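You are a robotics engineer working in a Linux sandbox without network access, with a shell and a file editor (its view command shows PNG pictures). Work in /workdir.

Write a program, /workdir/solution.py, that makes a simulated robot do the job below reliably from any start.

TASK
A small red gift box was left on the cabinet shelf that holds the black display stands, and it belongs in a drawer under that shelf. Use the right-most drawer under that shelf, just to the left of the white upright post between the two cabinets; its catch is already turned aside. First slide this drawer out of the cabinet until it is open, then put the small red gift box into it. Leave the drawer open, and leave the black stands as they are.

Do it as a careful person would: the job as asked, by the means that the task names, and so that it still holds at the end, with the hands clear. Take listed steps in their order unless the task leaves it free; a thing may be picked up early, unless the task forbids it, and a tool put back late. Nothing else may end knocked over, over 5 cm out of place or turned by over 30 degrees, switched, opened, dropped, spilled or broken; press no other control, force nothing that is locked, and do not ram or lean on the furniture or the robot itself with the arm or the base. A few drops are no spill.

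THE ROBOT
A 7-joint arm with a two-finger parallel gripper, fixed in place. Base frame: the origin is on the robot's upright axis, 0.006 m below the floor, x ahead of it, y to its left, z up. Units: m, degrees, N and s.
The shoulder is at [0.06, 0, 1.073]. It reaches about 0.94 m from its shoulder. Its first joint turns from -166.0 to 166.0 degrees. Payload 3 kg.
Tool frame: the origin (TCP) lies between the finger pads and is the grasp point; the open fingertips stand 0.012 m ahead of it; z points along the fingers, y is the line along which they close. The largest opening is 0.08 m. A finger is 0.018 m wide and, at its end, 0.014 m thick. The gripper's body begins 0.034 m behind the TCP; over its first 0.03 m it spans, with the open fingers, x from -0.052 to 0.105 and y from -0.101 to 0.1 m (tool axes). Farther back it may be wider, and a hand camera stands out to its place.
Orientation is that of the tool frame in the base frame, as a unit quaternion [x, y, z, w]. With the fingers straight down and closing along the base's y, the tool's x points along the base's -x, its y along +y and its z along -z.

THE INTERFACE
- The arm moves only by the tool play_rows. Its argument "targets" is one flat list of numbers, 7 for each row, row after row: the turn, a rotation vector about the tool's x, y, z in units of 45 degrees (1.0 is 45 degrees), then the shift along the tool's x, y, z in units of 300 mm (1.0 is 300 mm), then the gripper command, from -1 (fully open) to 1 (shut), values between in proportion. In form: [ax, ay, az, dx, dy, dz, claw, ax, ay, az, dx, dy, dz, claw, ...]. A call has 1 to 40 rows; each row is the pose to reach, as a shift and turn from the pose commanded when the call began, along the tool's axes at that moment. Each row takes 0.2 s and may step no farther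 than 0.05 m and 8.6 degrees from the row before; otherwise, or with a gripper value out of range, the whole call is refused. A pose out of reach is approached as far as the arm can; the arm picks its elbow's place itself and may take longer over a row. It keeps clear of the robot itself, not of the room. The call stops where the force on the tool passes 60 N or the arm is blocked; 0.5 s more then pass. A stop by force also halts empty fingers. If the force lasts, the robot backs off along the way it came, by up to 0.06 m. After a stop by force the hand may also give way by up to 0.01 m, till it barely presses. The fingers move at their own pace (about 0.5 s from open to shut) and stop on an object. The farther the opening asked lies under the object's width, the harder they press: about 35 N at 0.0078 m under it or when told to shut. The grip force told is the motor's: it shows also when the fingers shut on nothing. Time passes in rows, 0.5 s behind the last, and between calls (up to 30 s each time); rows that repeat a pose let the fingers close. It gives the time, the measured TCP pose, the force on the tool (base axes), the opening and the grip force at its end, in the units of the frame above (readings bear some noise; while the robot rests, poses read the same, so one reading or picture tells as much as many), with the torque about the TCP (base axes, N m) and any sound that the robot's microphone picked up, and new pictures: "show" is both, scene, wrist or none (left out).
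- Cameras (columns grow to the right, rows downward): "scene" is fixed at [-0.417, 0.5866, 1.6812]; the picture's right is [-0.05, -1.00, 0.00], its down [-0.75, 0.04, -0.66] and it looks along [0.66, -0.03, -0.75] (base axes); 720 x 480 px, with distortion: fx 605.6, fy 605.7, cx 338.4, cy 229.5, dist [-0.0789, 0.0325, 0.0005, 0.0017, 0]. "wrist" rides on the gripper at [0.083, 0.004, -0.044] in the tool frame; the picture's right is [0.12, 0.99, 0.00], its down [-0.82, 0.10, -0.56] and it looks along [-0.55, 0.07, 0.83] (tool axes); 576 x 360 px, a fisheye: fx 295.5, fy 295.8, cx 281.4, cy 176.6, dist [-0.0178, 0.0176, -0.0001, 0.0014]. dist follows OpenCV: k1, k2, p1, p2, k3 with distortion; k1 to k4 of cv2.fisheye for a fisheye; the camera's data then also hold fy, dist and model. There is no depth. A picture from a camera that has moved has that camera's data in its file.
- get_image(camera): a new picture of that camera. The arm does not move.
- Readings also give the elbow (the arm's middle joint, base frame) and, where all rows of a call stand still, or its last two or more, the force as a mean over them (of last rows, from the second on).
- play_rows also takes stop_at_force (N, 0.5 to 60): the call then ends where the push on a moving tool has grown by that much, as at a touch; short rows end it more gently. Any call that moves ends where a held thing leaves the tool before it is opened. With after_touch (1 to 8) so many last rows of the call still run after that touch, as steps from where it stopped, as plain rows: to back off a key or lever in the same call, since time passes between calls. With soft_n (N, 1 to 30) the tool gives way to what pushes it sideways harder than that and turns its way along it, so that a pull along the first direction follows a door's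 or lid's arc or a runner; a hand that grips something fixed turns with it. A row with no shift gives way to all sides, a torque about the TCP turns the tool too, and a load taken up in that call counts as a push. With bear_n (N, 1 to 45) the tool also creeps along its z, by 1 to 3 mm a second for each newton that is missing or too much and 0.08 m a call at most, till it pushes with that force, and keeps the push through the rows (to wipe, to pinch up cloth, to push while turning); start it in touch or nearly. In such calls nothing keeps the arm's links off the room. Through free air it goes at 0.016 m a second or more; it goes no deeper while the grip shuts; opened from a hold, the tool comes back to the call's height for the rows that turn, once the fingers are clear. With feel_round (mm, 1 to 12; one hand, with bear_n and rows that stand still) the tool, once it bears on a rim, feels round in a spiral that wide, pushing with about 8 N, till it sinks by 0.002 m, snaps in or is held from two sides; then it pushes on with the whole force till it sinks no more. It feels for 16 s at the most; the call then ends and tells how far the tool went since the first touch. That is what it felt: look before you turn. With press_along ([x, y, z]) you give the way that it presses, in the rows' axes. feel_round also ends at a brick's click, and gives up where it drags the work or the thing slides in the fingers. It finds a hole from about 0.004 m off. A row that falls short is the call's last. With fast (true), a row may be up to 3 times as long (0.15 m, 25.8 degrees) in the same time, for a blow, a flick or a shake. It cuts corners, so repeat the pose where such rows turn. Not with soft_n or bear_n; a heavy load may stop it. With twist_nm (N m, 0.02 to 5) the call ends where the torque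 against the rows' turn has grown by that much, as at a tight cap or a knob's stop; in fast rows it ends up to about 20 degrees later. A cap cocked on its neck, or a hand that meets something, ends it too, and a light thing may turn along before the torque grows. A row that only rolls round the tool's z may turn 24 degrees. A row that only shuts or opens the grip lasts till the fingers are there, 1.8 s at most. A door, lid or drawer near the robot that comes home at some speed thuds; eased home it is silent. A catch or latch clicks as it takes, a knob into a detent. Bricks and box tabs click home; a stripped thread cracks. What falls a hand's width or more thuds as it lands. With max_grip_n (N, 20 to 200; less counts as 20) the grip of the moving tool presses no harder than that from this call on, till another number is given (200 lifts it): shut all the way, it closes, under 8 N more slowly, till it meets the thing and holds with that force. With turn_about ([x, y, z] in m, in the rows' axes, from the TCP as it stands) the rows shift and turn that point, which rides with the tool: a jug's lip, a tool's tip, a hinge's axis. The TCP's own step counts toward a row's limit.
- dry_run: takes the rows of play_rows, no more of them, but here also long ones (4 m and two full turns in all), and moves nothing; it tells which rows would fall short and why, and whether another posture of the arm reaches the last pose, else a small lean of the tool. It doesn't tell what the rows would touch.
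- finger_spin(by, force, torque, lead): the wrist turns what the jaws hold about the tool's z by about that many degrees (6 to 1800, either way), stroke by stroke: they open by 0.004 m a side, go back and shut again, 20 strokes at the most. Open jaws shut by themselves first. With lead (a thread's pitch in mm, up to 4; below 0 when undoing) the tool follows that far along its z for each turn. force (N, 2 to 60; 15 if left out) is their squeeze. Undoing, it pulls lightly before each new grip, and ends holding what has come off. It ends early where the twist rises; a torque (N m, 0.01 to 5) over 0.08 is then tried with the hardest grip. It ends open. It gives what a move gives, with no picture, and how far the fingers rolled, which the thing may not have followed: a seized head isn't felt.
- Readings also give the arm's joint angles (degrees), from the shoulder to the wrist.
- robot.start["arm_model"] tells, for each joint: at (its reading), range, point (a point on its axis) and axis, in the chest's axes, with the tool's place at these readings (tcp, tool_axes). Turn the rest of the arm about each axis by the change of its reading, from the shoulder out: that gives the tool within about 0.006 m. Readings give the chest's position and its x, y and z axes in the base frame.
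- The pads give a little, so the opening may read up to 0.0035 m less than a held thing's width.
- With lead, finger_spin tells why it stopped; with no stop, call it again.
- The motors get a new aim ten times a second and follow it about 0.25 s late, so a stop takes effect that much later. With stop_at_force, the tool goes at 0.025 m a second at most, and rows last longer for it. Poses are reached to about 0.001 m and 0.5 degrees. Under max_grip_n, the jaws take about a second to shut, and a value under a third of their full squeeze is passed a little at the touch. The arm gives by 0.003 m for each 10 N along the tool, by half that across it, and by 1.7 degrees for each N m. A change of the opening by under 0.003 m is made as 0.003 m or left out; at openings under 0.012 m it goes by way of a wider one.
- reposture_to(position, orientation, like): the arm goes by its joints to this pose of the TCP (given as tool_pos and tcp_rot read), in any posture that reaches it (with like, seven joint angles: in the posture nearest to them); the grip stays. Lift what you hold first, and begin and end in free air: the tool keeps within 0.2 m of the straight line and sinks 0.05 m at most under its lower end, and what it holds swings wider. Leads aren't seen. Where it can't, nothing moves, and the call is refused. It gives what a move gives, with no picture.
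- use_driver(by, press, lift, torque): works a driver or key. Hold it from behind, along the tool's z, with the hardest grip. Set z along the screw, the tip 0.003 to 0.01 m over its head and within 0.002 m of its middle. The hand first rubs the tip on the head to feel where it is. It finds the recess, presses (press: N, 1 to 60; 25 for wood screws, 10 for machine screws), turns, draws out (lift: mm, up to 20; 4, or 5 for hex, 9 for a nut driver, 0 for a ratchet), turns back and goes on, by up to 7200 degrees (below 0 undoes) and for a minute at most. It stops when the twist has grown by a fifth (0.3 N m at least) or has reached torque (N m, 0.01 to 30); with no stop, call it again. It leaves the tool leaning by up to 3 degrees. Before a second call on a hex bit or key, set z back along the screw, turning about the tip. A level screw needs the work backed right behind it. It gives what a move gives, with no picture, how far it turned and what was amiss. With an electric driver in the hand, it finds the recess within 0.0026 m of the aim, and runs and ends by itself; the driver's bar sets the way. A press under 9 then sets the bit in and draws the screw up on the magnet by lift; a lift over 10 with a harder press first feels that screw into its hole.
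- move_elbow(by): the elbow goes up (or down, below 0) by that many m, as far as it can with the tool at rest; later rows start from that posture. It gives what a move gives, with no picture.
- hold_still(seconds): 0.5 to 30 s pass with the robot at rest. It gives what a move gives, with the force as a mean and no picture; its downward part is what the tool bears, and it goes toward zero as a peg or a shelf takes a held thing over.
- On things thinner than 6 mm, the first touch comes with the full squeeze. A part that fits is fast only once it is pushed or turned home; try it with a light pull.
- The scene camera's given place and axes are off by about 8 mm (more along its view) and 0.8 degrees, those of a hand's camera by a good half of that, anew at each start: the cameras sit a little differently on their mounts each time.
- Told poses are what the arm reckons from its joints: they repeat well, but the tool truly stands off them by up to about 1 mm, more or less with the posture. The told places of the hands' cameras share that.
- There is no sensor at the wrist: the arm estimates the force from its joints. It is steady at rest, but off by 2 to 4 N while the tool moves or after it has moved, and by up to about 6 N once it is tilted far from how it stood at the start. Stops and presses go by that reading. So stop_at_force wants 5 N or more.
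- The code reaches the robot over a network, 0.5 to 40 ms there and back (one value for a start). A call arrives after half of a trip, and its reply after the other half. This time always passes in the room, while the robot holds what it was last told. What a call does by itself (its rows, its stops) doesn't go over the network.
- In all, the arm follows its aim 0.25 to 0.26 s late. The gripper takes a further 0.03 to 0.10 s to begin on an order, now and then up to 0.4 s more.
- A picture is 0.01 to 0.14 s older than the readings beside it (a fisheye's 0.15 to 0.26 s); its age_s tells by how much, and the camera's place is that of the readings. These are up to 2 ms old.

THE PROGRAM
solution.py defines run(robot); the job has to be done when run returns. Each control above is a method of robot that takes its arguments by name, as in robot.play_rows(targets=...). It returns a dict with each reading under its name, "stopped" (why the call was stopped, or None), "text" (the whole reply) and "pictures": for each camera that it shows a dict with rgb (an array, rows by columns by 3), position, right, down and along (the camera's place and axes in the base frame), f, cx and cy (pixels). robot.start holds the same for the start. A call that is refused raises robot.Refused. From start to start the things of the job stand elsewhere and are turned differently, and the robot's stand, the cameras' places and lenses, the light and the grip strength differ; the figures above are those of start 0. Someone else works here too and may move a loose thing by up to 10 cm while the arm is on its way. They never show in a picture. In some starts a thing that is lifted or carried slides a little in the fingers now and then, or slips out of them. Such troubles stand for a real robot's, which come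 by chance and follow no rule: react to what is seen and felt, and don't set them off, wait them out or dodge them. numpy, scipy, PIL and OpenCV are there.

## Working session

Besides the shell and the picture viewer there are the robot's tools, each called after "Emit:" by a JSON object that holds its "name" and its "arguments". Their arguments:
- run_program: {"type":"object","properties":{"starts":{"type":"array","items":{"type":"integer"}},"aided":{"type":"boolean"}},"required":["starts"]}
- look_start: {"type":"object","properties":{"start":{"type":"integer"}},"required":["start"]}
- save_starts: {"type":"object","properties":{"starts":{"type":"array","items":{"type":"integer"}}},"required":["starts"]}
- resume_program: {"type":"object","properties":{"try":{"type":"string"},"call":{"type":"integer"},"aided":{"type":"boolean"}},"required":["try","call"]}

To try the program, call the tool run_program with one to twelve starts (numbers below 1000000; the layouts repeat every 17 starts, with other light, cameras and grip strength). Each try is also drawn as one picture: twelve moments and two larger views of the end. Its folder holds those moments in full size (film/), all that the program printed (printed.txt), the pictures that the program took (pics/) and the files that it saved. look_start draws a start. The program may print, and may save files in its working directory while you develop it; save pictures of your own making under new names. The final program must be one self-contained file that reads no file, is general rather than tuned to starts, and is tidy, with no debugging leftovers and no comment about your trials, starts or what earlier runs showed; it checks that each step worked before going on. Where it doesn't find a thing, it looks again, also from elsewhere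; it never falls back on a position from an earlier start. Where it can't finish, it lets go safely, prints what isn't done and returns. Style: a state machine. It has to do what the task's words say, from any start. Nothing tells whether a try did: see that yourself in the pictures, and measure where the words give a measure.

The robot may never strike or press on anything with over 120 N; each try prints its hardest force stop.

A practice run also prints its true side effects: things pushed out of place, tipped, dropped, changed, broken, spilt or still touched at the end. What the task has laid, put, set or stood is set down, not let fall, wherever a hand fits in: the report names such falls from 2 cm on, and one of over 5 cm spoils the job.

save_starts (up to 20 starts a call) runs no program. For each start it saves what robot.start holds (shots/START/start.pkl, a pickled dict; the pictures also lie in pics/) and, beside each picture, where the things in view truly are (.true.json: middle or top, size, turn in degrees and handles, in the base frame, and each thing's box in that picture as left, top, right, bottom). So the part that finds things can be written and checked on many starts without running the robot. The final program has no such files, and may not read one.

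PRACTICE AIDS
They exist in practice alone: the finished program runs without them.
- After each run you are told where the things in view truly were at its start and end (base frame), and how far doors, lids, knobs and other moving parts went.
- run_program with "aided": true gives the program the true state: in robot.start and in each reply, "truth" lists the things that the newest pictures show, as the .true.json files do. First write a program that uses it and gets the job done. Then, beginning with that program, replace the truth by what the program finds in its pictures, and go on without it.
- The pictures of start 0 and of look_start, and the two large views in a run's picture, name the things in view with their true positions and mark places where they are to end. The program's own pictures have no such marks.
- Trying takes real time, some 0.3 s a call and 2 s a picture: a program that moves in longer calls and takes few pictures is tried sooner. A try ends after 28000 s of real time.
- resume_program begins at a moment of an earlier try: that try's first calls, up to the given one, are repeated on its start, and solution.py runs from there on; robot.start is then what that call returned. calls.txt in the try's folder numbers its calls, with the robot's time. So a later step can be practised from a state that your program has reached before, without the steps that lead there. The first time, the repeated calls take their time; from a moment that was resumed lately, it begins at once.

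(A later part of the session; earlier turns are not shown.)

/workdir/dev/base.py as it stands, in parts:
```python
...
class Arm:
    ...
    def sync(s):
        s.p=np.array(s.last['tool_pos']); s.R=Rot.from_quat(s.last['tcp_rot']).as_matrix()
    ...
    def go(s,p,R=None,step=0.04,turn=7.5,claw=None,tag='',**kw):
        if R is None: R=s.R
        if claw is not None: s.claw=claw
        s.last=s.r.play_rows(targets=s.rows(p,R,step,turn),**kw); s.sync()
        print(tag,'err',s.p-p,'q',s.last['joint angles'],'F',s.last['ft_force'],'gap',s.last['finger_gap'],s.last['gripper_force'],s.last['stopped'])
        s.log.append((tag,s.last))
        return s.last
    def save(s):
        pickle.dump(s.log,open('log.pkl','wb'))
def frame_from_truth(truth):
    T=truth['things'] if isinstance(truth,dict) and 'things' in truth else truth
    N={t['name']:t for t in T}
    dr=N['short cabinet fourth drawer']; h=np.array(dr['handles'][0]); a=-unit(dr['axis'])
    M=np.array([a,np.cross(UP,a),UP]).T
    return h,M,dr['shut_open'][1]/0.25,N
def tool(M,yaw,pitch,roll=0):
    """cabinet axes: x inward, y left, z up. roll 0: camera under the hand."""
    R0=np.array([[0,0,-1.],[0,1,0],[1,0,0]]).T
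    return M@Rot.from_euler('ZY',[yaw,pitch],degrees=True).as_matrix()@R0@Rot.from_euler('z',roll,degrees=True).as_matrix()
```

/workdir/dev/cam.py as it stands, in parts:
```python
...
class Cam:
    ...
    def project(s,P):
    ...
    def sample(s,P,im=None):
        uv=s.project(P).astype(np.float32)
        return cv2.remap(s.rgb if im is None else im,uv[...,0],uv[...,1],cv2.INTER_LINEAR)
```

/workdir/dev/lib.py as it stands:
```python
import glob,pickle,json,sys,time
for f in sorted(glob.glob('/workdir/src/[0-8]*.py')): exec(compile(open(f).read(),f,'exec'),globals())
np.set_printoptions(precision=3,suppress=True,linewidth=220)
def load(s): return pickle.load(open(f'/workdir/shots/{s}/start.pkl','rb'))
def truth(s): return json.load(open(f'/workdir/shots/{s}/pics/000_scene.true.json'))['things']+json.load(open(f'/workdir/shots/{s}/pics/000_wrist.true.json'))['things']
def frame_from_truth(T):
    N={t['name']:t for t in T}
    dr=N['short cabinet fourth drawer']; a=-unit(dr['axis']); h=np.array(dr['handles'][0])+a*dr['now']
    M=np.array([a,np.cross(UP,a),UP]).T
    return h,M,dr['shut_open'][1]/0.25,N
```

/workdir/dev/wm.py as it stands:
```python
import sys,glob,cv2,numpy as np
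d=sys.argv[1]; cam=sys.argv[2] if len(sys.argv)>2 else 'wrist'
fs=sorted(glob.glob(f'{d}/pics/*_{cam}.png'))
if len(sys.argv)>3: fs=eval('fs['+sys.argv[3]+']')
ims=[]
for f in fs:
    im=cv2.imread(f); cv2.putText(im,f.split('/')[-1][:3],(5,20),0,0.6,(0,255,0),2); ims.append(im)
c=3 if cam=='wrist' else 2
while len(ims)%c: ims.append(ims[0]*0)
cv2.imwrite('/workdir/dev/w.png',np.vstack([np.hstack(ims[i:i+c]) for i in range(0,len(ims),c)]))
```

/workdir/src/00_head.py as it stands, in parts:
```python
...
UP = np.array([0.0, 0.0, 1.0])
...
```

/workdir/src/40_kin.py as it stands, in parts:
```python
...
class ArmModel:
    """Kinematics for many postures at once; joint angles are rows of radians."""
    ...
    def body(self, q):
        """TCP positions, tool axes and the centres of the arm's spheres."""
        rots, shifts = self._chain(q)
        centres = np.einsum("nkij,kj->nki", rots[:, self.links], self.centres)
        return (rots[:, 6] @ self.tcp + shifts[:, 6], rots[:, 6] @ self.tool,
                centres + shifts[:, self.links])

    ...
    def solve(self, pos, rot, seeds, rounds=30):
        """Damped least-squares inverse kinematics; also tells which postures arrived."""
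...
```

```bash
cd /workdir; cat > dev/e2.py <<'E'
def run(robot):
    h,M,s,N=frame_from_truth(robot.start['truth'])
    a=Arm(robot); m=ArmModel(robot.start)
    W=lambda *v:h+M@np.array(v)
    def rep(q,tag='rep'):
        p,R,_=m.body(q[None])
        t0=a.last['clock']
        try:
            a.last=robot.reposture_to(position=p[0].tolist(),orientation=Rot.from_matrix(R[0]).as_quat().tolist(),like=np.degrees(q).tolist()); a.sync()
            print(tag,'want',np.degrees(q).round(1),'got',a.last['joint angles'],'err',a.p-p[0],'dt',a.last['clock']-t0,a.last['stopped'])
        except robot.Refused as e: print(tag,'refused',np.degrees(q).round(1),e)
    Q=lambda:np.radians(a.last['joint angles'])
    try:
        a.go(a.p-M[:,0]*0.06)
        p,R=W(-0.18,0.0,0.28),tool(M,0,70)
        q0=m.solve(p,R,Q()[None])[0][0]; rep(q0); print(a.last['text'])
        for sw in (40,-40):
            q=m.solve(p,R,(q0+np.radians([sw,0,-sw,0,0,0,0]))[None])[0][0]; rep(q)
            a.go(p,R,tag='still')
            a.go(p-UP*0.05,R,step=0.01,tag='down')
            a.go(p,R,step=0.01,tag='up')
        rep(q0)
        R=tool(M,-5,10,-90); p=W(0,0,0)-R[:,2]*0.08
        q=m.solve(p,R,np.radians([[70,30,5,115,-100,30,30]]))[0][0]; rep(q)
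        a.go(p,R,claw=0,tag='pre',show='both')
        a.go(W(0.002,0,0),R,step=0.01,stop_at_force=12,tag='in',show='both')
        a.go(W(0.002,0,0),R,claw=1,tag='shut',show='both')
        for o in (0.005,0.01,0.03,0.06,0.12,0.18,0.22,0.25*s-0.005,0.25*s+0.005):
            a.go(W(0.002-o,0,0),R,step=0.008,tag='pull %.3f'%o)
            print([t['now'] for t in a.last['truth'] if t['name']=='short cabinet fourth drawer'])
        a.go(W(0.002-0.25*s+0.003,0,0),R,step=0.008,tag='ease')
        a.go(a.p,R,claw=0,tag='open',show='both')
        a.go(a.p-R[:,2]*0.035,R,tag='back')
        a.go(a.p+UP*0.23,R,tag='up')
        for v,t in (((-0.16,0,0.24),(0,90)),((-0.16,0.08,0.24),(0,100)),((-0.1,-0.08,0.22),(30,110)),((-0.27,0,0.16),(0,85)),((-0.22,0,0.30),(0,85))):
            a.go(W(*v),tool(M,*t),show='both',tag='d')
    finally:
        a.save()
E
cat src/00_head.py src/40_kin.py dev/base.py dev/e2.py > solution.py
```

```text
(no output)
```

Emit:
{"name": "run_program", "arguments": {"starts": [3], "aided": true}}

```text
start 3: the program crashed; ended at 37 s after 20 calls; force stops 0; side effects: cab2 drawer4 is still touched; picture: runs/005_start3/film.png
truly, at the start (base frame, m): short cabinet fourth drawer middle [0.362, 0.787, 0.823], slid to 0.0 (shut 0.0, open 0.23); gift box middle [0.269, 0.758, 0.992], turned -157.0 degrees; bag of wadding middle [0.495, 0.589, 0.975]; short cabinet fourth drawer catch middle [0.303, 0.676, 0.926], turned to 90.0 degrees (shut 0.0, open 90.0); long cabinet first drawer catch middle [0.496, 0.478, 0.888], turned to -0.0 degrees (shut 0.0, open 90.0); display stand middle [0.378, 0.74, 0.981], turned -46.0 degrees; plate easel middle [0.372, 0.8, 1.285], turned -56.0 degrees; picture frame middle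 [0.634, 0.605, 1.226], turned -45.0 degrees; picture frame middle [0.634, 0.607, 1.236], turned -45.0 degrees; picture frame middle [0.633, 0.606, 1.256], turned -45.0 degrees; picture frame middle [0.636, 0.606, 1.246], turned -46.0 degrees; brass wall plate middle [0.368, 0.798, 1.329], turned -56.0 degrees; picture frame middle [0.637, 0.606, 1.266], turned -46.0 degrees; picture frame middle [0.636, 0.605, 1.276], turned -45.0 degrees; picture frame middle [0.636, 0.607, 1.286], turned -45.0 degrees; picture frame middle [0.637, 0.606, 1.296], turned -45.0 degrees
truly, at the end (base frame, m): short cabinet fourth drawer middle [0.276, 0.703, 0.823], slid to 0.1198 (shut 0.0, open 0.23); gift box middle [0.269, 0.758, 0.992], turned -157.0 degrees; short cabinet fourth drawer top [0.293, 0.719, 0.79], turned -46.0 degrees; leather purse middle [0.214, 0.712, 0.798], turned -45.0 degrees; short cabinet fourth drawer catch middle [0.303, 0.676, 0.926], turned to 90.0 degrees (shut 0.0, open 90.0); leather purse middle [0.281, 0.778, 0.813], turned -44.0 degrees; leather purse middle [0.284, 0.78, 0.828], turned -43.0 degrees; leather purse middle [0.283, 0.778, 0.798], turned -44.0 degrees; display stand middle [0.378, 0.74, 0.981], turned -46.0 degrees; display stand middle [0.257, 0.872, 0.981], turned -47.0 degrees; short cabinet third drawer catch middle [0.086, 0.897, 0.888], turned to -0.0 degrees (shut 0.0, open 90.0); bag of wadding middle [0.495, 0.589, 0.975]; display stand middle [0.438, 0.804, 0.981], turned -44.0 degrees; long cabinet first drawer catch middle [0.496, 0.478, 0.888], turned to -0.0 degrees (shut 0.0, open 90.0); display stand middle [0.319, 0.931, 0.981], turned -49.0 degrees; short cabinet third drawer middle [0.172, 0.981, 0.823], slid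 to 0.0 (shut 0.0, open 0.23)
truly, parts that move: short cabinet fourth drawer slides from 0 (shut) to 230 (open) mm: 0 at the start, 0 to 119.8 on the way, 119.8 at the end; short cabinet fourth drawer catch turns from 0 (shut) to 90 (open) degrees: 90 at the start, 90 to 90 on the way, 90 at the end; long cabinet first drawer catch turns from 0 (shut) to 90 (open) degrees: -0 at the start, -0 to -0 on the way, -0 at the end; short cabinet third drawer catch turns from 0 (shut) to 90 (open) degrees: -0 at the start, -0 to -0 on the way, -0 at the end; short cabinet third drawer slides from 0 (shut) to 230 (open) mm: 0 at the start, 0 to 0 on the way, 0 at the end; long cabinet first drawer slides from 0 (shut) to 230 (open) mm: 0 at the start, 0 to 0 on the way, 0 at the end
.9, -18.4, 41.7, 51.6] F [-2.6, -1.6, 2.6] gap 0.08 0.0 None
up err [-0.0001 -0.0006  0.0004] q [81.2, -4.7, 3.6, 121.7, -16.9, 48.7, 49.9] F [-1.0, -0.8, 1.3] gap 0.08 0.1 None
rep want [  81.3   99.    38.6    6.  -164.   -33.    21.1] got [-29.0, 43.5, 133.3, 125.2, -47.8, 70.4, 79.3] err [0.0002 0.0001 0.    ] dt 4.699999999999999 None
still err [-0.0002 -0.0002  0.0001] q [-10.3, 24.5, 103.8, 119.0, -45.4, 60.6, 68.2] F [-1.8, -1.2, 1.8] gap 0.08 0.1 None
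down err [-0.      0.0005 -0.0002] q [-5.9, 22.5, 96.1, 123.3, -47.1, 52.9, 70.6] F [-0.8, -0.9, 3.1] gap 0.08 0.0 None
up err [ 0.0002 -0.      0.0007] q [-11.2, 24.0, 104.2, 119.3, -44.9, 59.6, 68.0] F [-1.8, 0.0, 0.6] gap 0.08 0.1 None
rep want [ 88.5  40.5  31.1 108.1 -51.9 -33.   24.6] got [48.9, -5.5, 35.1, 121.3, -12.7, 52.0, 46.8] err [-0.0005 -0.0001  0.0003] dt 2.700000000000003 None
rep want [ 125.7   99.    -3.9   85.6 -164.   -33.   -41.6] got [106.7, -16.2, -22.1, 127.9, -16.4, 52.9, 46.1] err [ 0.0004 -0.0002 -0.0003] dt 2.299999999999997 None
pre err [0.0002 0.0011 0.0003] q [110.0, 40.5, -24.0, 115.0, -117.9, 52.9, 74.5] F [-2.7, 1.7, 6.7] gap 0.0401 0.1 None
in err [ 0.0006 -0.0004 -0.0001] q [101.7, 49.0, -23.8, 101.1, -121.3, 46.5, 73.6] F [-2.7, 1.1, 6.1] gap 0.0401 0.0 None
shut err [ 0.0006 -0.0005 -0.0002] q [101.8, 49.0, -23.8, 101.1, -121.0, 46.6, 72.7] F [-0.2, 0.1, 6.8] gap 0.015 58.0 None
pull 0.005 err [ 0.0014  0.0007 -0.0003] q [102.1, 48.7, -23.8, 101.8, -120.8, 46.9, 72.7] F [2.0, 2.9, 6.5] gap 0.0148 58.2 None
[0.0034]
pull 0.010 err [-0.0007 -0.0015 -0.0001] q [102.8, 47.9, -23.7, 103.4, -121.2, 47.9, 73.5] F [2.4, 2.1, 7.8] gap 0.0148 57.9 None
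[0.0114]
pull 0.030 err [ 0.0012  0.0005 -0.0003] q [105.1, 46.5, -24.5, 106.5, -120.2, 48.6, 74.2] F [3.5, 1.0, 7.8] gap 0.0148 58.4 None
[0.0289]
pull 0.060 err [ 0.     -0.0006 -0.0002] q [107.5, 43.5, -23.7, 111.9, -119.5, 51.4, 75.2] F [3.5, 0.6, 4.6] gap 0.0148 58.4 None
[0.0604]
pull 0.120 err [ 0.0003  0.     -0.0002] q [111.7, 38.4, -21.8, 121.2, -117.7, 56.9, 77.2] F [2.7, -0.3, 3.9] gap 0.015 58.1 None
Traceback (most recent call last):
  File "solution.py", line 224, in run
    print([t['now'] for t in a.last['truth'] if t['name']=='short cabinet fourth drawer'])
           ~^^^^^^^
KeyError: 'now'
```

```bash
cd /workdir; sed -i 's/^def unit(v): .*/def unit(v): v=np.asarray(v,float); return v\/np.linalg.norm(v,axis=-1,keepdims=True)/' dev/base.py; sed -i "s/if t\['name'\]=='short cabinet fourth drawer'\])/if t['name']=='short cabinet fourth drawer' and 'now' in t])/" dev/e2.py; sed -i "s/N={t\['name'\]:t for t in T}/N={t['name']:t for t in T if 'centre' in t}/" dev/lib.py dev/base.py; cat src/00_head.py src/40_kin.py dev/base.py dev/e2.py > solution.py; head -20 runs/005_start3/printed.txt | cut -c1-220
```

```text
 err [-0.0007  0.0003  0.    ] q [64.7, -29.0, 1.8, 133.6, 0.9, 75.3, 66.1] F [0.1, -1.0, -0.4] gap 0.08 0.0 None
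rep want [ 88.5  40.5  31.1 108.1 -51.9 -33.   24.6] got [52.7, -5.3, 31.5, 121.6, -13.7, 51.6, 47.8] err [ 0.     -0.0003 -0.0004] dt 1.6 None
clock: 2.5
tool_pos: [0.1419, 0.5597, 1.1117]
tcp_rot: [-0.37, 0.916, 0.038, 0.153]
ft_force: [0.1, -1.3, 1.2]
torque: [0.28, -0.17, 0.07]
finger_gap: 0.08
gripper_force: 0.0
joint angles: [52.7, -5.3, 31.5, 121.6, -13.7, 51.6, 47.8]
elbow: [0.05, 0.059, 1.3939]
chest position: [0.0, -0.0002, 1.073]
chest axes: [[1.0, 0.0001, 0.0], [-0.0001, 1.0, 0.0], [0.0, 0.0, 1.0]]
rep want [134.3  99.   -3.    6.  -46.9 -33.   20.2] got [84.9, -29.8, -0.2, 134.4, -15.9, 51.6, 48.5] err [ 0.0005 -0.0006 -0.0002] dt 1.7000000000000002 None
still err [0.0007 0.0004 0.0003] q [82.5, -4.4, 2.4, 121.4, -17.2, 49.0, 50.6] F [-2.4, -2.9, 2.2] gap 0.08 0.1 None
down err [-0.0007  0.0003 -0.0007] q [81.6, -1.7, 2.8, 125.9, -18.4, 41.7, 51.6] F [-2.6, -1.6, 2.6] gap 0.08 0.0 None
up err [-0.0001 -0.0006  0.0004] q [81.2, -4.7, 3.6, 121.7, -16.9, 48.7, 49.9] F [-1.0, -0.8, 1.3] gap 0.08 0.1 None
rep want [  81.3   99.    38.6    6.  -164.   -33.    21.1] got [-29.0, 43.5, 133.3, 125.2, -47.8, 70.4, 79.3] err [0.0002 0.0001 0.    ] dt 4.699999999999999 None
still err [-0.0002 -0.0002  0.0001] q [-10.3, 24.5, 103.8, 119.0, -45.4, 60.6, 68.2] F [-1.8, -1.2, 1.8] gap 0.08 0.1 None
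down err [-0.      0.0005 -0.0002] q [-5.9, 22.5, 96.1, 123.3, -47.1, 52.9, 70.6] F [-0.8, -0.9, 3.1] gap 0.08 0.0 None
```

Emit:
{"name": "run_program", "arguments": {"starts": [3], "aided": true}}

```text
start 3: the program ran to its end; ended at 51 s after 33 calls; force stops 0; side effects: none; picture: runs/006_start3/film.png
truly, at the start (base frame, m): short cabinet fourth drawer middle [0.362, 0.787, 0.823], slid to 0.0 (shut 0.0, open 0.23); gift box middle [0.269, 0.758, 0.992], turned -157.0 degrees; bag of wadding middle [0.495, 0.589, 0.975]; short cabinet fourth drawer catch middle [0.303, 0.676, 0.926], turned to 90.0 degrees (shut 0.0, open 90.0); long cabinet first drawer catch middle [0.496, 0.478, 0.888], turned to -0.0 degrees (shut 0.0, open 90.0); display stand middle [0.378, 0.74, 0.981], turned -46.0 degrees; plate easel middle [0.372, 0.8, 1.285], turned -56.0 degrees; picture frame middle [0.634, 0.605, 1.226], turned -45.0 degrees; picture frame middle [0.634, 0.607, 1.236], turned -45.0 degrees; picture frame middle [0.633, 0.606, 1.256], turned -45.0 degrees; picture frame middle [0.636, 0.606, 1.246], turned -46.0 degrees; brass wall plate middle [0.368, 0.798, 1.329], turned -56.0 degrees; picture frame middle [0.637, 0.606, 1.266], turned -46.0 degrees; picture frame middle [0.636, 0.605, 1.276], turned -45.0 degrees; picture frame middle [0.636, 0.607, 1.286], turned -45.0 degrees; picture frame middle [0.637, 0.606, 1.296], turned -45.0 degrees
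truly, at the end (base frame, m): short cabinet fourth drawer middle [0.197, 0.626, 0.823], slid to 0.2303 (shut 0.0, open 0.23); gift box middle [0.269, 0.758, 0.992], turned -157.0 degrees; short cabinet fourth drawer top [0.214, 0.642, 0.79], turned -46.0 degrees; short cabinet fourth drawer catch middle [0.303, 0.676, 0.926], turned to 90.0 degrees (shut 0.0, open 90.0); leather purse middle [0.135, 0.634, 0.798], turned -45.0 degrees; leather purse middle [0.205, 0.702, 0.828], turned -43.0 degrees; leather purse middle [0.202, 0.701, 0.813], turned -44.0 degrees; display stand middle [0.378, 0.74, 0.981], turned -46.0 degrees; plate easel middle [0.372, 0.8, 1.285], turned -56.0 degrees; leather purse middle [0.204, 0.7, 0.798], turned -44.0 degrees; display stand middle [0.257, 0.872, 0.981], turned -47.0 degrees; brass wall plate middle [0.368, 0.798, 1.329], turned -56.0 degrees; bag of wadding middle [0.495, 0.589, 0.975]; short cabinet third drawer catch middle [0.086, 0.897, 0.888], turned to -0.0 degrees (shut 0.0, open 90.0)
truly, parts that move: short cabinet fourth drawer slides from 0 (shut) to 230 (open) mm: 0 at the start, 0 to 230.3 on the way, 230.3 at the end; short cabinet fourth drawer catch turns from 0 (shut) to 90 (open) degrees: 90 at the start, 90 to 90 on the way, 90 at the end; long cabinet first drawer catch turns from 0 (shut) to 90 (open) degrees: -0 at the start, -0 to -0 on the way, -0 at the end; short cabinet third drawer catch turns from 0 (shut) to 90 (open) degrees: -0 at the start, -0 to -0 on the way, -0 at the end; short cabinet third drawer slides from 0 (shut) to 230 (open) mm: 0 at the start, 0 to 0 on the way, 0 at the end; long cabinet first drawer slides from 0 (shut) to 230 (open) mm: 0 at the start, 0 to 0 on the way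, 0 at the end
q [78.2, 45.5, 3.2, 103.2, -130.9, 59.2, 64.6] F [-4.0, 1.6, 6.2] gap 0.0401 0.1 None
shut err [ 0.0006 -0.0004 -0.0001] q [78.3, 45.5, 3.1, 103.1, -130.9, 59.3, 64.1] F [-1.8, -1.2, 7.5] gap 0.0148 58.3 None
pull 0.005 err [ 0.0013  0.0005 -0.0004] q [78.5, 45.1, 3.2, 104.0, -130.9, 59.7, 64.4] F [-0.4, 3.3, 6.4] gap 0.0148 58.1 None
[0.0042]
pull 0.010 err [ 0.0001 -0.0007 -0.0001] q [78.6, 44.4, 3.5, 105.1, -130.1, 60.0, 64.2] F [0.4, 1.1, 7.1] gap 0.0148 57.7 None
[0.0106]
pull 0.030 err [ 0.0008 -0.     -0.0004] q [79.5, 42.7, 3.9, 108.6, -130.1, 62.0, 65.8] F [2.7, -0.7, 8.7] gap 0.0148 58.3 None
[0.0297]
pull 0.060 err [-0.0001 -0.0007 -0.0004] q [80.8, 40.1, 4.9, 113.9, -128.9, 64.8, 67.3] F [4.2, 0.6, 5.0] gap 0.0148 58.0 None
[0.0607]
pull 0.120 err [ 0.0004  0.0001 -0.0003] q [83.3, 35.8, 7.3, 122.7, -125.7, 69.7, 69.8] F [5.7, -1.8, 3.2] gap 0.015 58.3 None
[0.1199]
pull 0.180 err [-0.0005 -0.0002  0.    ] q [86.0, 32.3, 10.4, 130.5, -121.5, 74.6, 72.2] F [5.0, -0.7, 0.3] gap 0.0152 58.0 None
[0.1807]
pull 0.220 err [-0.0006  0.0002 -0.0001] q [88.0, 30.5, 12.7, 134.7, -118.1, 77.7, 73.6] F [3.2, 0.1, -2.1] gap 0.0152 58.1 None
[0.2206]
pull 0.225 err [-0.0003  0.0001 -0.0003] q [88.4, 30.4, 12.9, 135.3, -117.9, 78.3, 73.9] F [4.1, 0.2, -2.1] gap 0.015 58.1 None
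[0.2253]
pull 0.235 err [ 0.0032  0.0035 -0.0002] q [88.7, 30.3, 13.3, 135.8, -117.4, 78.9, 73.9] F [9.5, 9.2, -7.5] gap 0.015 58.6 None
[0.2303]
ease err [-0.0025 -0.0021 -0.0002] q [88.7, 30.3, 13.3, 135.8, -117.4, 78.9, 73.9] F [4.7, 5.5, -6.4] gap 0.015 58.1 None
open err [-0.0034  0.0005  0.0048] q [88.6, 29.7, 13.8, 135.8, -116.7, 78.8, 74.2] F [-1.4, 1.0, 5.7] gap 0.0399 0.2 None
back err [0.0004 0.0006 0.0003] q [90.5, 27.6, 16.2, 138.7, -112.8, 80.9, 73.7] F [-1.8, 2.5, 5.9] gap 0.0399 0.1 None
up err [-0.0011 -0.0017 -0.0006] q [85.5, -9.6, 19.4, 145.2, -99.2, 63.3, 46.9] F [-3.2, 1.0, 4.9] gap 0.0399 0.1 None
d err [0.     0.001  0.0008] q [72.1, 7.3, 9.3, 108.2, -1.6, 64.5, 37.1] F [-0.3, -2.5, 0.7] gap 0.0399 0.1 None
d err [-0.0008  0.0003  0.0006] q [78.8, 21.5, 7.3, 87.1, 3.6, 79.2, 40.2] F [1.2, -1.5, 0.6] gap 0.0399 0.0 None
d err [ 0.0003 -0.0014 -0.0014] q [66.1, 22.9, 6.4, 86.9, -2.6, 90.4, -1.6] F [1.3, -0.5, -0.1] gap 0.0399 0.1 None
d err [-0.0002  0.0004 -0.0011] q [74.6, -3.3, 14.5, 135.1, -4.4, 44.3, 47.5] F [-0.1, 0.0, -0.1] gap 0.0399 0.1 None
d err [0.0008 0.0005 0.0003] q [71.6, -5.1, 13.5, 115.2, -2.3, 66.2, 41.2] F [-1.5, -1.2, -0.5] gap 0.0399 0.2 None
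```

```bash
cd /workdir; grep -E "^(rep|still|down|up|pre|in)" runs/006_start3/printed.txt | cut -c1-220; python3 dev/wm.py runs/006_start3 wrist 3:; python3 - <<'E'
import sys; sys.path.insert(0,'/workdir/dev')
from lib import *
log=pickle.load(open('/workdir/runs/006_start3/log.pkl','rb'))
for t in log[-1][1]['truth']:
    if 'fourth drawer'==t['name'][-13:] or 'purse' in t['name']: print(t)
E
```

```text
rep want [ 72.6  -4.7  12.  121.7 -15.8  48.4  49.1] got [70.2, -4.7, 14.3, 121.7, -15.5, 48.5, 49.1] err [0.0001 0.0004 0.0002] dt 1.6 None
rep want [112.6  -5.1 -27.1 121.5 -20.2  49.4  52.2] got [110.5, -5.1, -25.0, 121.6, -20.1, 49.3, 52.3] err [ 0.0003 -0.0004 -0.0003] dt 1.7999999999999998 None
still err [-0.0002  0.0004  0.0002] q [110.4, -5.1, -25.0, 121.6, -19.9, 49.1, 51.7] F [0.2, -0.6, 2.6] gap 0.08 0.1 None
down err [-0.     -0.0002  0.0002] q [108.9, -2.0, -24.4, 125.9, -20.2, 42.0, 53.0] F [-1.4, -0.8, 2.6] gap 0.08 0.0 None
up err [-0.0003 -0.0001  0.0002] q [108.3, -5.0, -22.8, 121.5, -19.8, 49.3, 52.1] F [-1.1, -0.7, 0.0] gap 0.08 0.2 None
rep want [ 33.   -7.4  50.3 122.   -9.3  47.5  44.6] got [34.5, -7.5, 48.9, 122.3, -9.6, 47.1, 44.7] err [-0.     -0.0002  0.0004] dt 2.9000000000000004 None
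still err [ 0.0001 -0.0002  0.0003] q [34.5, -7.3, 48.8, 122.0, -9.3, 47.5, 44.9] F [-1.3, -2.0, 3.0] gap 0.08 0.0 None
down err [ 0.0001 -0.0001 -0.0008] q [33.7, -2.5, 50.4, 125.8, -16.2, 41.8, 50.8] F [-0.9, -0.2, 3.3] gap 0.08 0.1 None
up err [-0.      0.0001  0.0002] q [34.6, -7.3, 48.8, 122.1, -9.6, 47.4, 44.8] F [-1.8, -0.7, 0.6] gap 0.08 0.2 None
rep want [ 72.6  -4.7  12.  121.7 -15.8  48.4  49.1] got [71.0, -4.8, 13.6, 121.7, -15.7, 48.4, 49.0] err [-0.0003  0.0003  0.0005] dt 1.8000000000000007 None
rep want [  83.3   37.     4.4  116.9 -126.4   65.1   67.2] got [82.5, 37.0, 5.2, 116.9, -126.5, 65.4, 67.0] err [-0.0001  0.0002  0.0003] dt 3.299999999999997 None
pre err [-0.0002  0.0002  0.0001] q [82.5, 37.1, 5.2, 116.9, -126.5, 65.4, 66.9] F [-2.7, 1.9, 7.2] gap 0.0401 0.2 None
in err [ 0.0006 -0.0005 -0.0002] q [78.2, 45.5, 3.2, 103.2, -130.9, 59.2, 64.6] F [-4.0, 1.6, 6.2] gap 0.0401 0.1 None
up err [-0.0011 -0.0017 -0.0006] q [85.5, -9.6, 19.4, 145.2, -99.2, 63.3, 46.9] F [-3.2, 1.0, 4.9] gap 0.0399 0.1 None
{'name': 'short cabinet fourth drawer', 'centre': [0.197, 0.626, 0.823], 'handles': [[0.104, 0.534, 0.838]], 'moves': 'slides', 'axis': [-0.71, -0.7, 0.0], 'now': 0.2303, 'shut_open': [0.0, 0.23]}
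{'name': 'short cabinet fourth drawer', 'top': [0.214, 0.642, 0.79], 'size': [0.2, 0.203], 'yaw': -46.0}
{'name': 'leather purse', 'centre': [0.135, 0.634, 0.798], 'size': [0.101, 0.074, 0.015], 'yaw': -45.0, 'tilt': 0, 'foot_top_z': [0.79, 0.806]}
{'name': 'leather purse', 'centre': [0.205, 0.702, 0.828], 'size': [0.101, 0.074, 0.015], 'yaw': -43.0, 'tilt': 0, 'foot_top_z': [0.821, 0.836]}
{'name': 'leather purse', 'centre': [0.202, 0.701, 0.813], 'size': [0.101, 0.074, 0.015], 'yaw': -44.0, 'tilt': 0, 'foot_top_z': [0.806, 0.821]}
{'name': 'leather purse', 'centre': [0.204, 0.7, 0.798], 'size': [0.101, 0.074, 0.015], 'yaw': -44.0, 'tilt': 0, 'foot_top_z': [0.79, 0.806]}
```

View /workdir/dev/w.png

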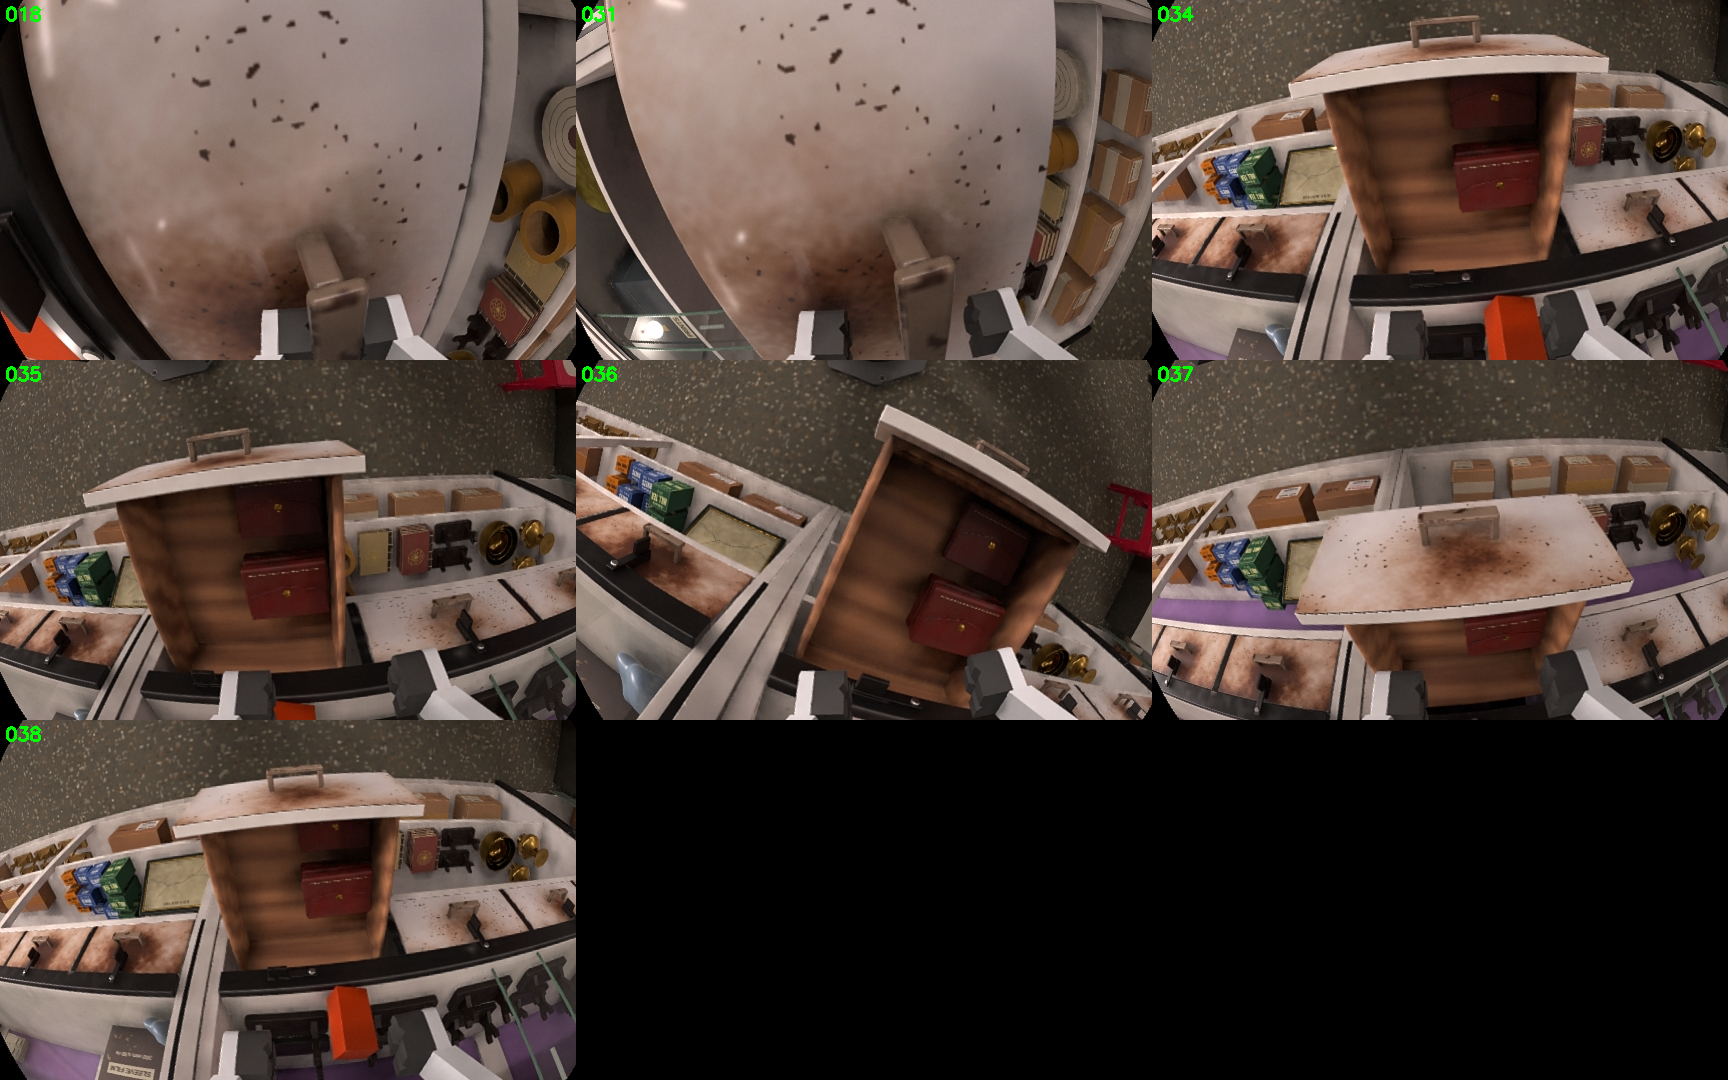

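```bash
cd /workdir; cat > dev/dr.py <<'E'
from lib import *
from cam import Cam
log=pickle.load(open('/workdir/runs/006_start3/log.pkl','rb'))
h,M,s,N=frame_from_truth(log[0][1]['truth'])
ho=h-M[:,0]*0.2303
for t in log[-1][1]['truth']:
    if 'purse' in t['name']: print(M.T@(t['centre']-ho)/s,np.array(t['size'])/s)
    if 'top' in t: print(M.T@(t['top']-ho)/s,np.array(t['size'])/s)
ims=[]
for tag,r in [l for l in log if l[0]=='d'][:3]+[log[-1]]:
    c=Cam(r['pictures']['wrist' if len(ims)<3 else 'scene']); k=1.6 if len(ims)<3 else 1.6
    im=cv2.resize((255*(c.rgb[:,:,::-1]/255)**0.7).astype(np.uint8),None,fx=k,fy=k,interpolation=cv2.INTER_CUBIC)
    def box(lo,hi,col):
        V=np.array(list(itertools.product(*zip(lo,hi))))*s@M.T+ho
        for i in range(8):
            for j in range(i):
                if bin(i^j).count('1')==1:
                    p=(c.project(np.linspace(V[i],V[j],20))+.5)*k-.5
                    cv2.polylines(im,[(p*16).astype(np.int32)],False,col,1,cv2.LINE_AA,4)
    box((0.025,-0.14,0.078),(0.041,0.14,0.078),(0,255,0))
    box((0.041,-0.109,-0.052),(0.28,0.109,0.045),(255,255,0))
    ims.append(im if len(ims)<3 else im[192:,:922])
cv2.imwrite('/workdir/dev/w.png',np.vstack([np.hstack(ims[i:i+2]) for i in (0,2)]))
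E
cd dev; python3 dr.py
```

```text
[ 0.167 -0.001 -0.052] [0.217 0.221]
[ 0.1    0.054 -0.043] [0.11  0.08  0.016]
[ 0.206  0.053 -0.011] [0.11  0.08  0.016]
[ 0.203  0.054 -0.027] [0.11  0.08  0.016]
[ 0.204  0.052 -0.043] [0.11  0.08  0.016]
```

View /workdir/dev/w.png

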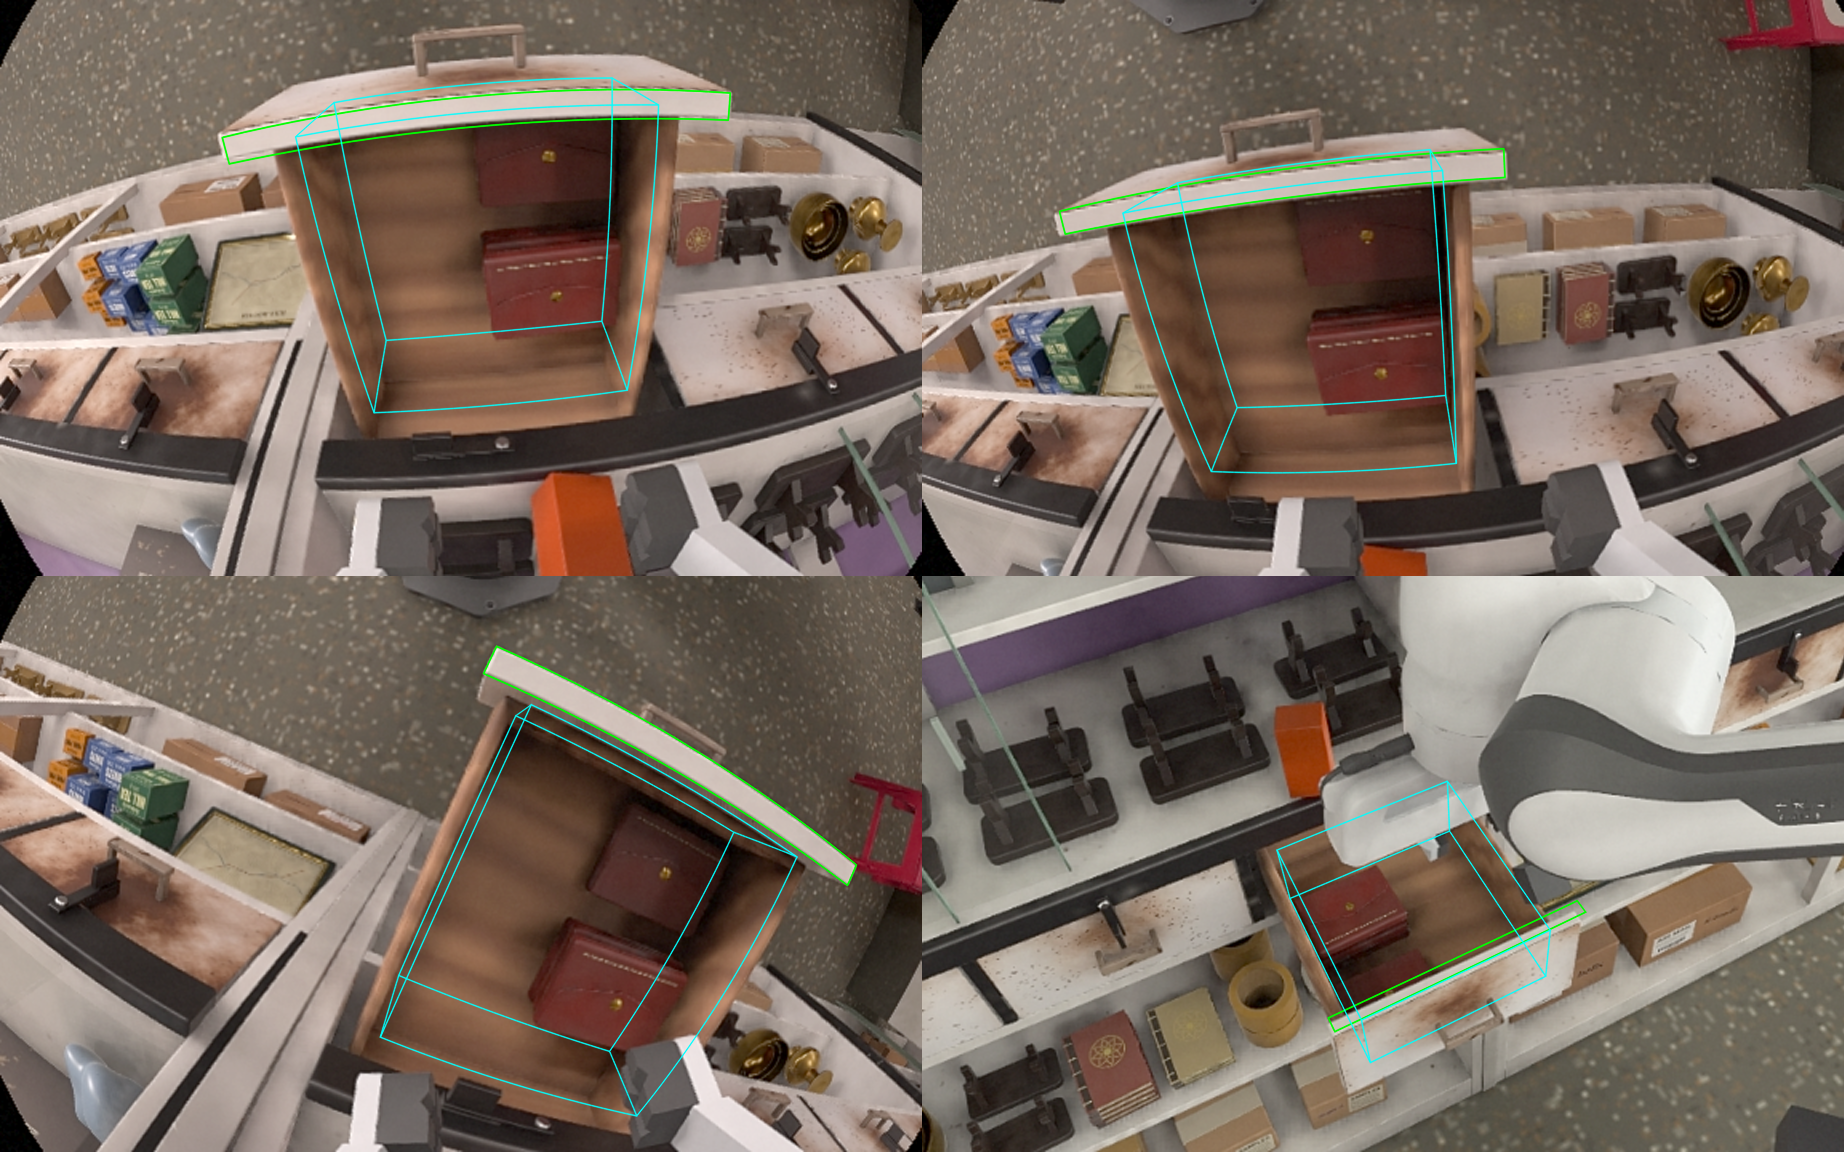

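```bash
cd /workdir; cat > dev/dr2.py <<'E'
from lib import *
from cam import Cam
log=pickle.load(open('/workdir/runs/006_start3/log.pkl','rb'))
h,M,s,N=frame_from_truth(log[0][1]['truth'])
ho=h-M[:,0]*0.2303
ims=[]
y,x=np.meshgrid(np.arange(0.16,-0.16,-0.0005),np.arange(0.3,-0.02,-0.0005))
for tag,r in [l for l in log if l[0]=='d'][:3]:
    c=Cam(r['pictures']['wrist'])
    im=(255*(c.sample(ho+s*np.stack([x,y,0*x+0.055],-1)@M.T)[:,:,::-1]/255)**0.7).astype(np.uint8).copy()
    for i in range(0,640,40):
        for j in range(0,640,40): cv2.circle(im,(i,j),3 if (i,j)==(320,600) else 1,(0,255,0),-1)
    cv2.putText(im,str(np.round(M.T@(c.pos-ho)/s,3)),(5,20),0,0.6,(0,255,0),2); ims.append(im)
cv2.imwrite('/workdir/dev/w.png',np.hstack(ims))
E
cd dev; python3 dr2.py
```

```text
(no output)
```

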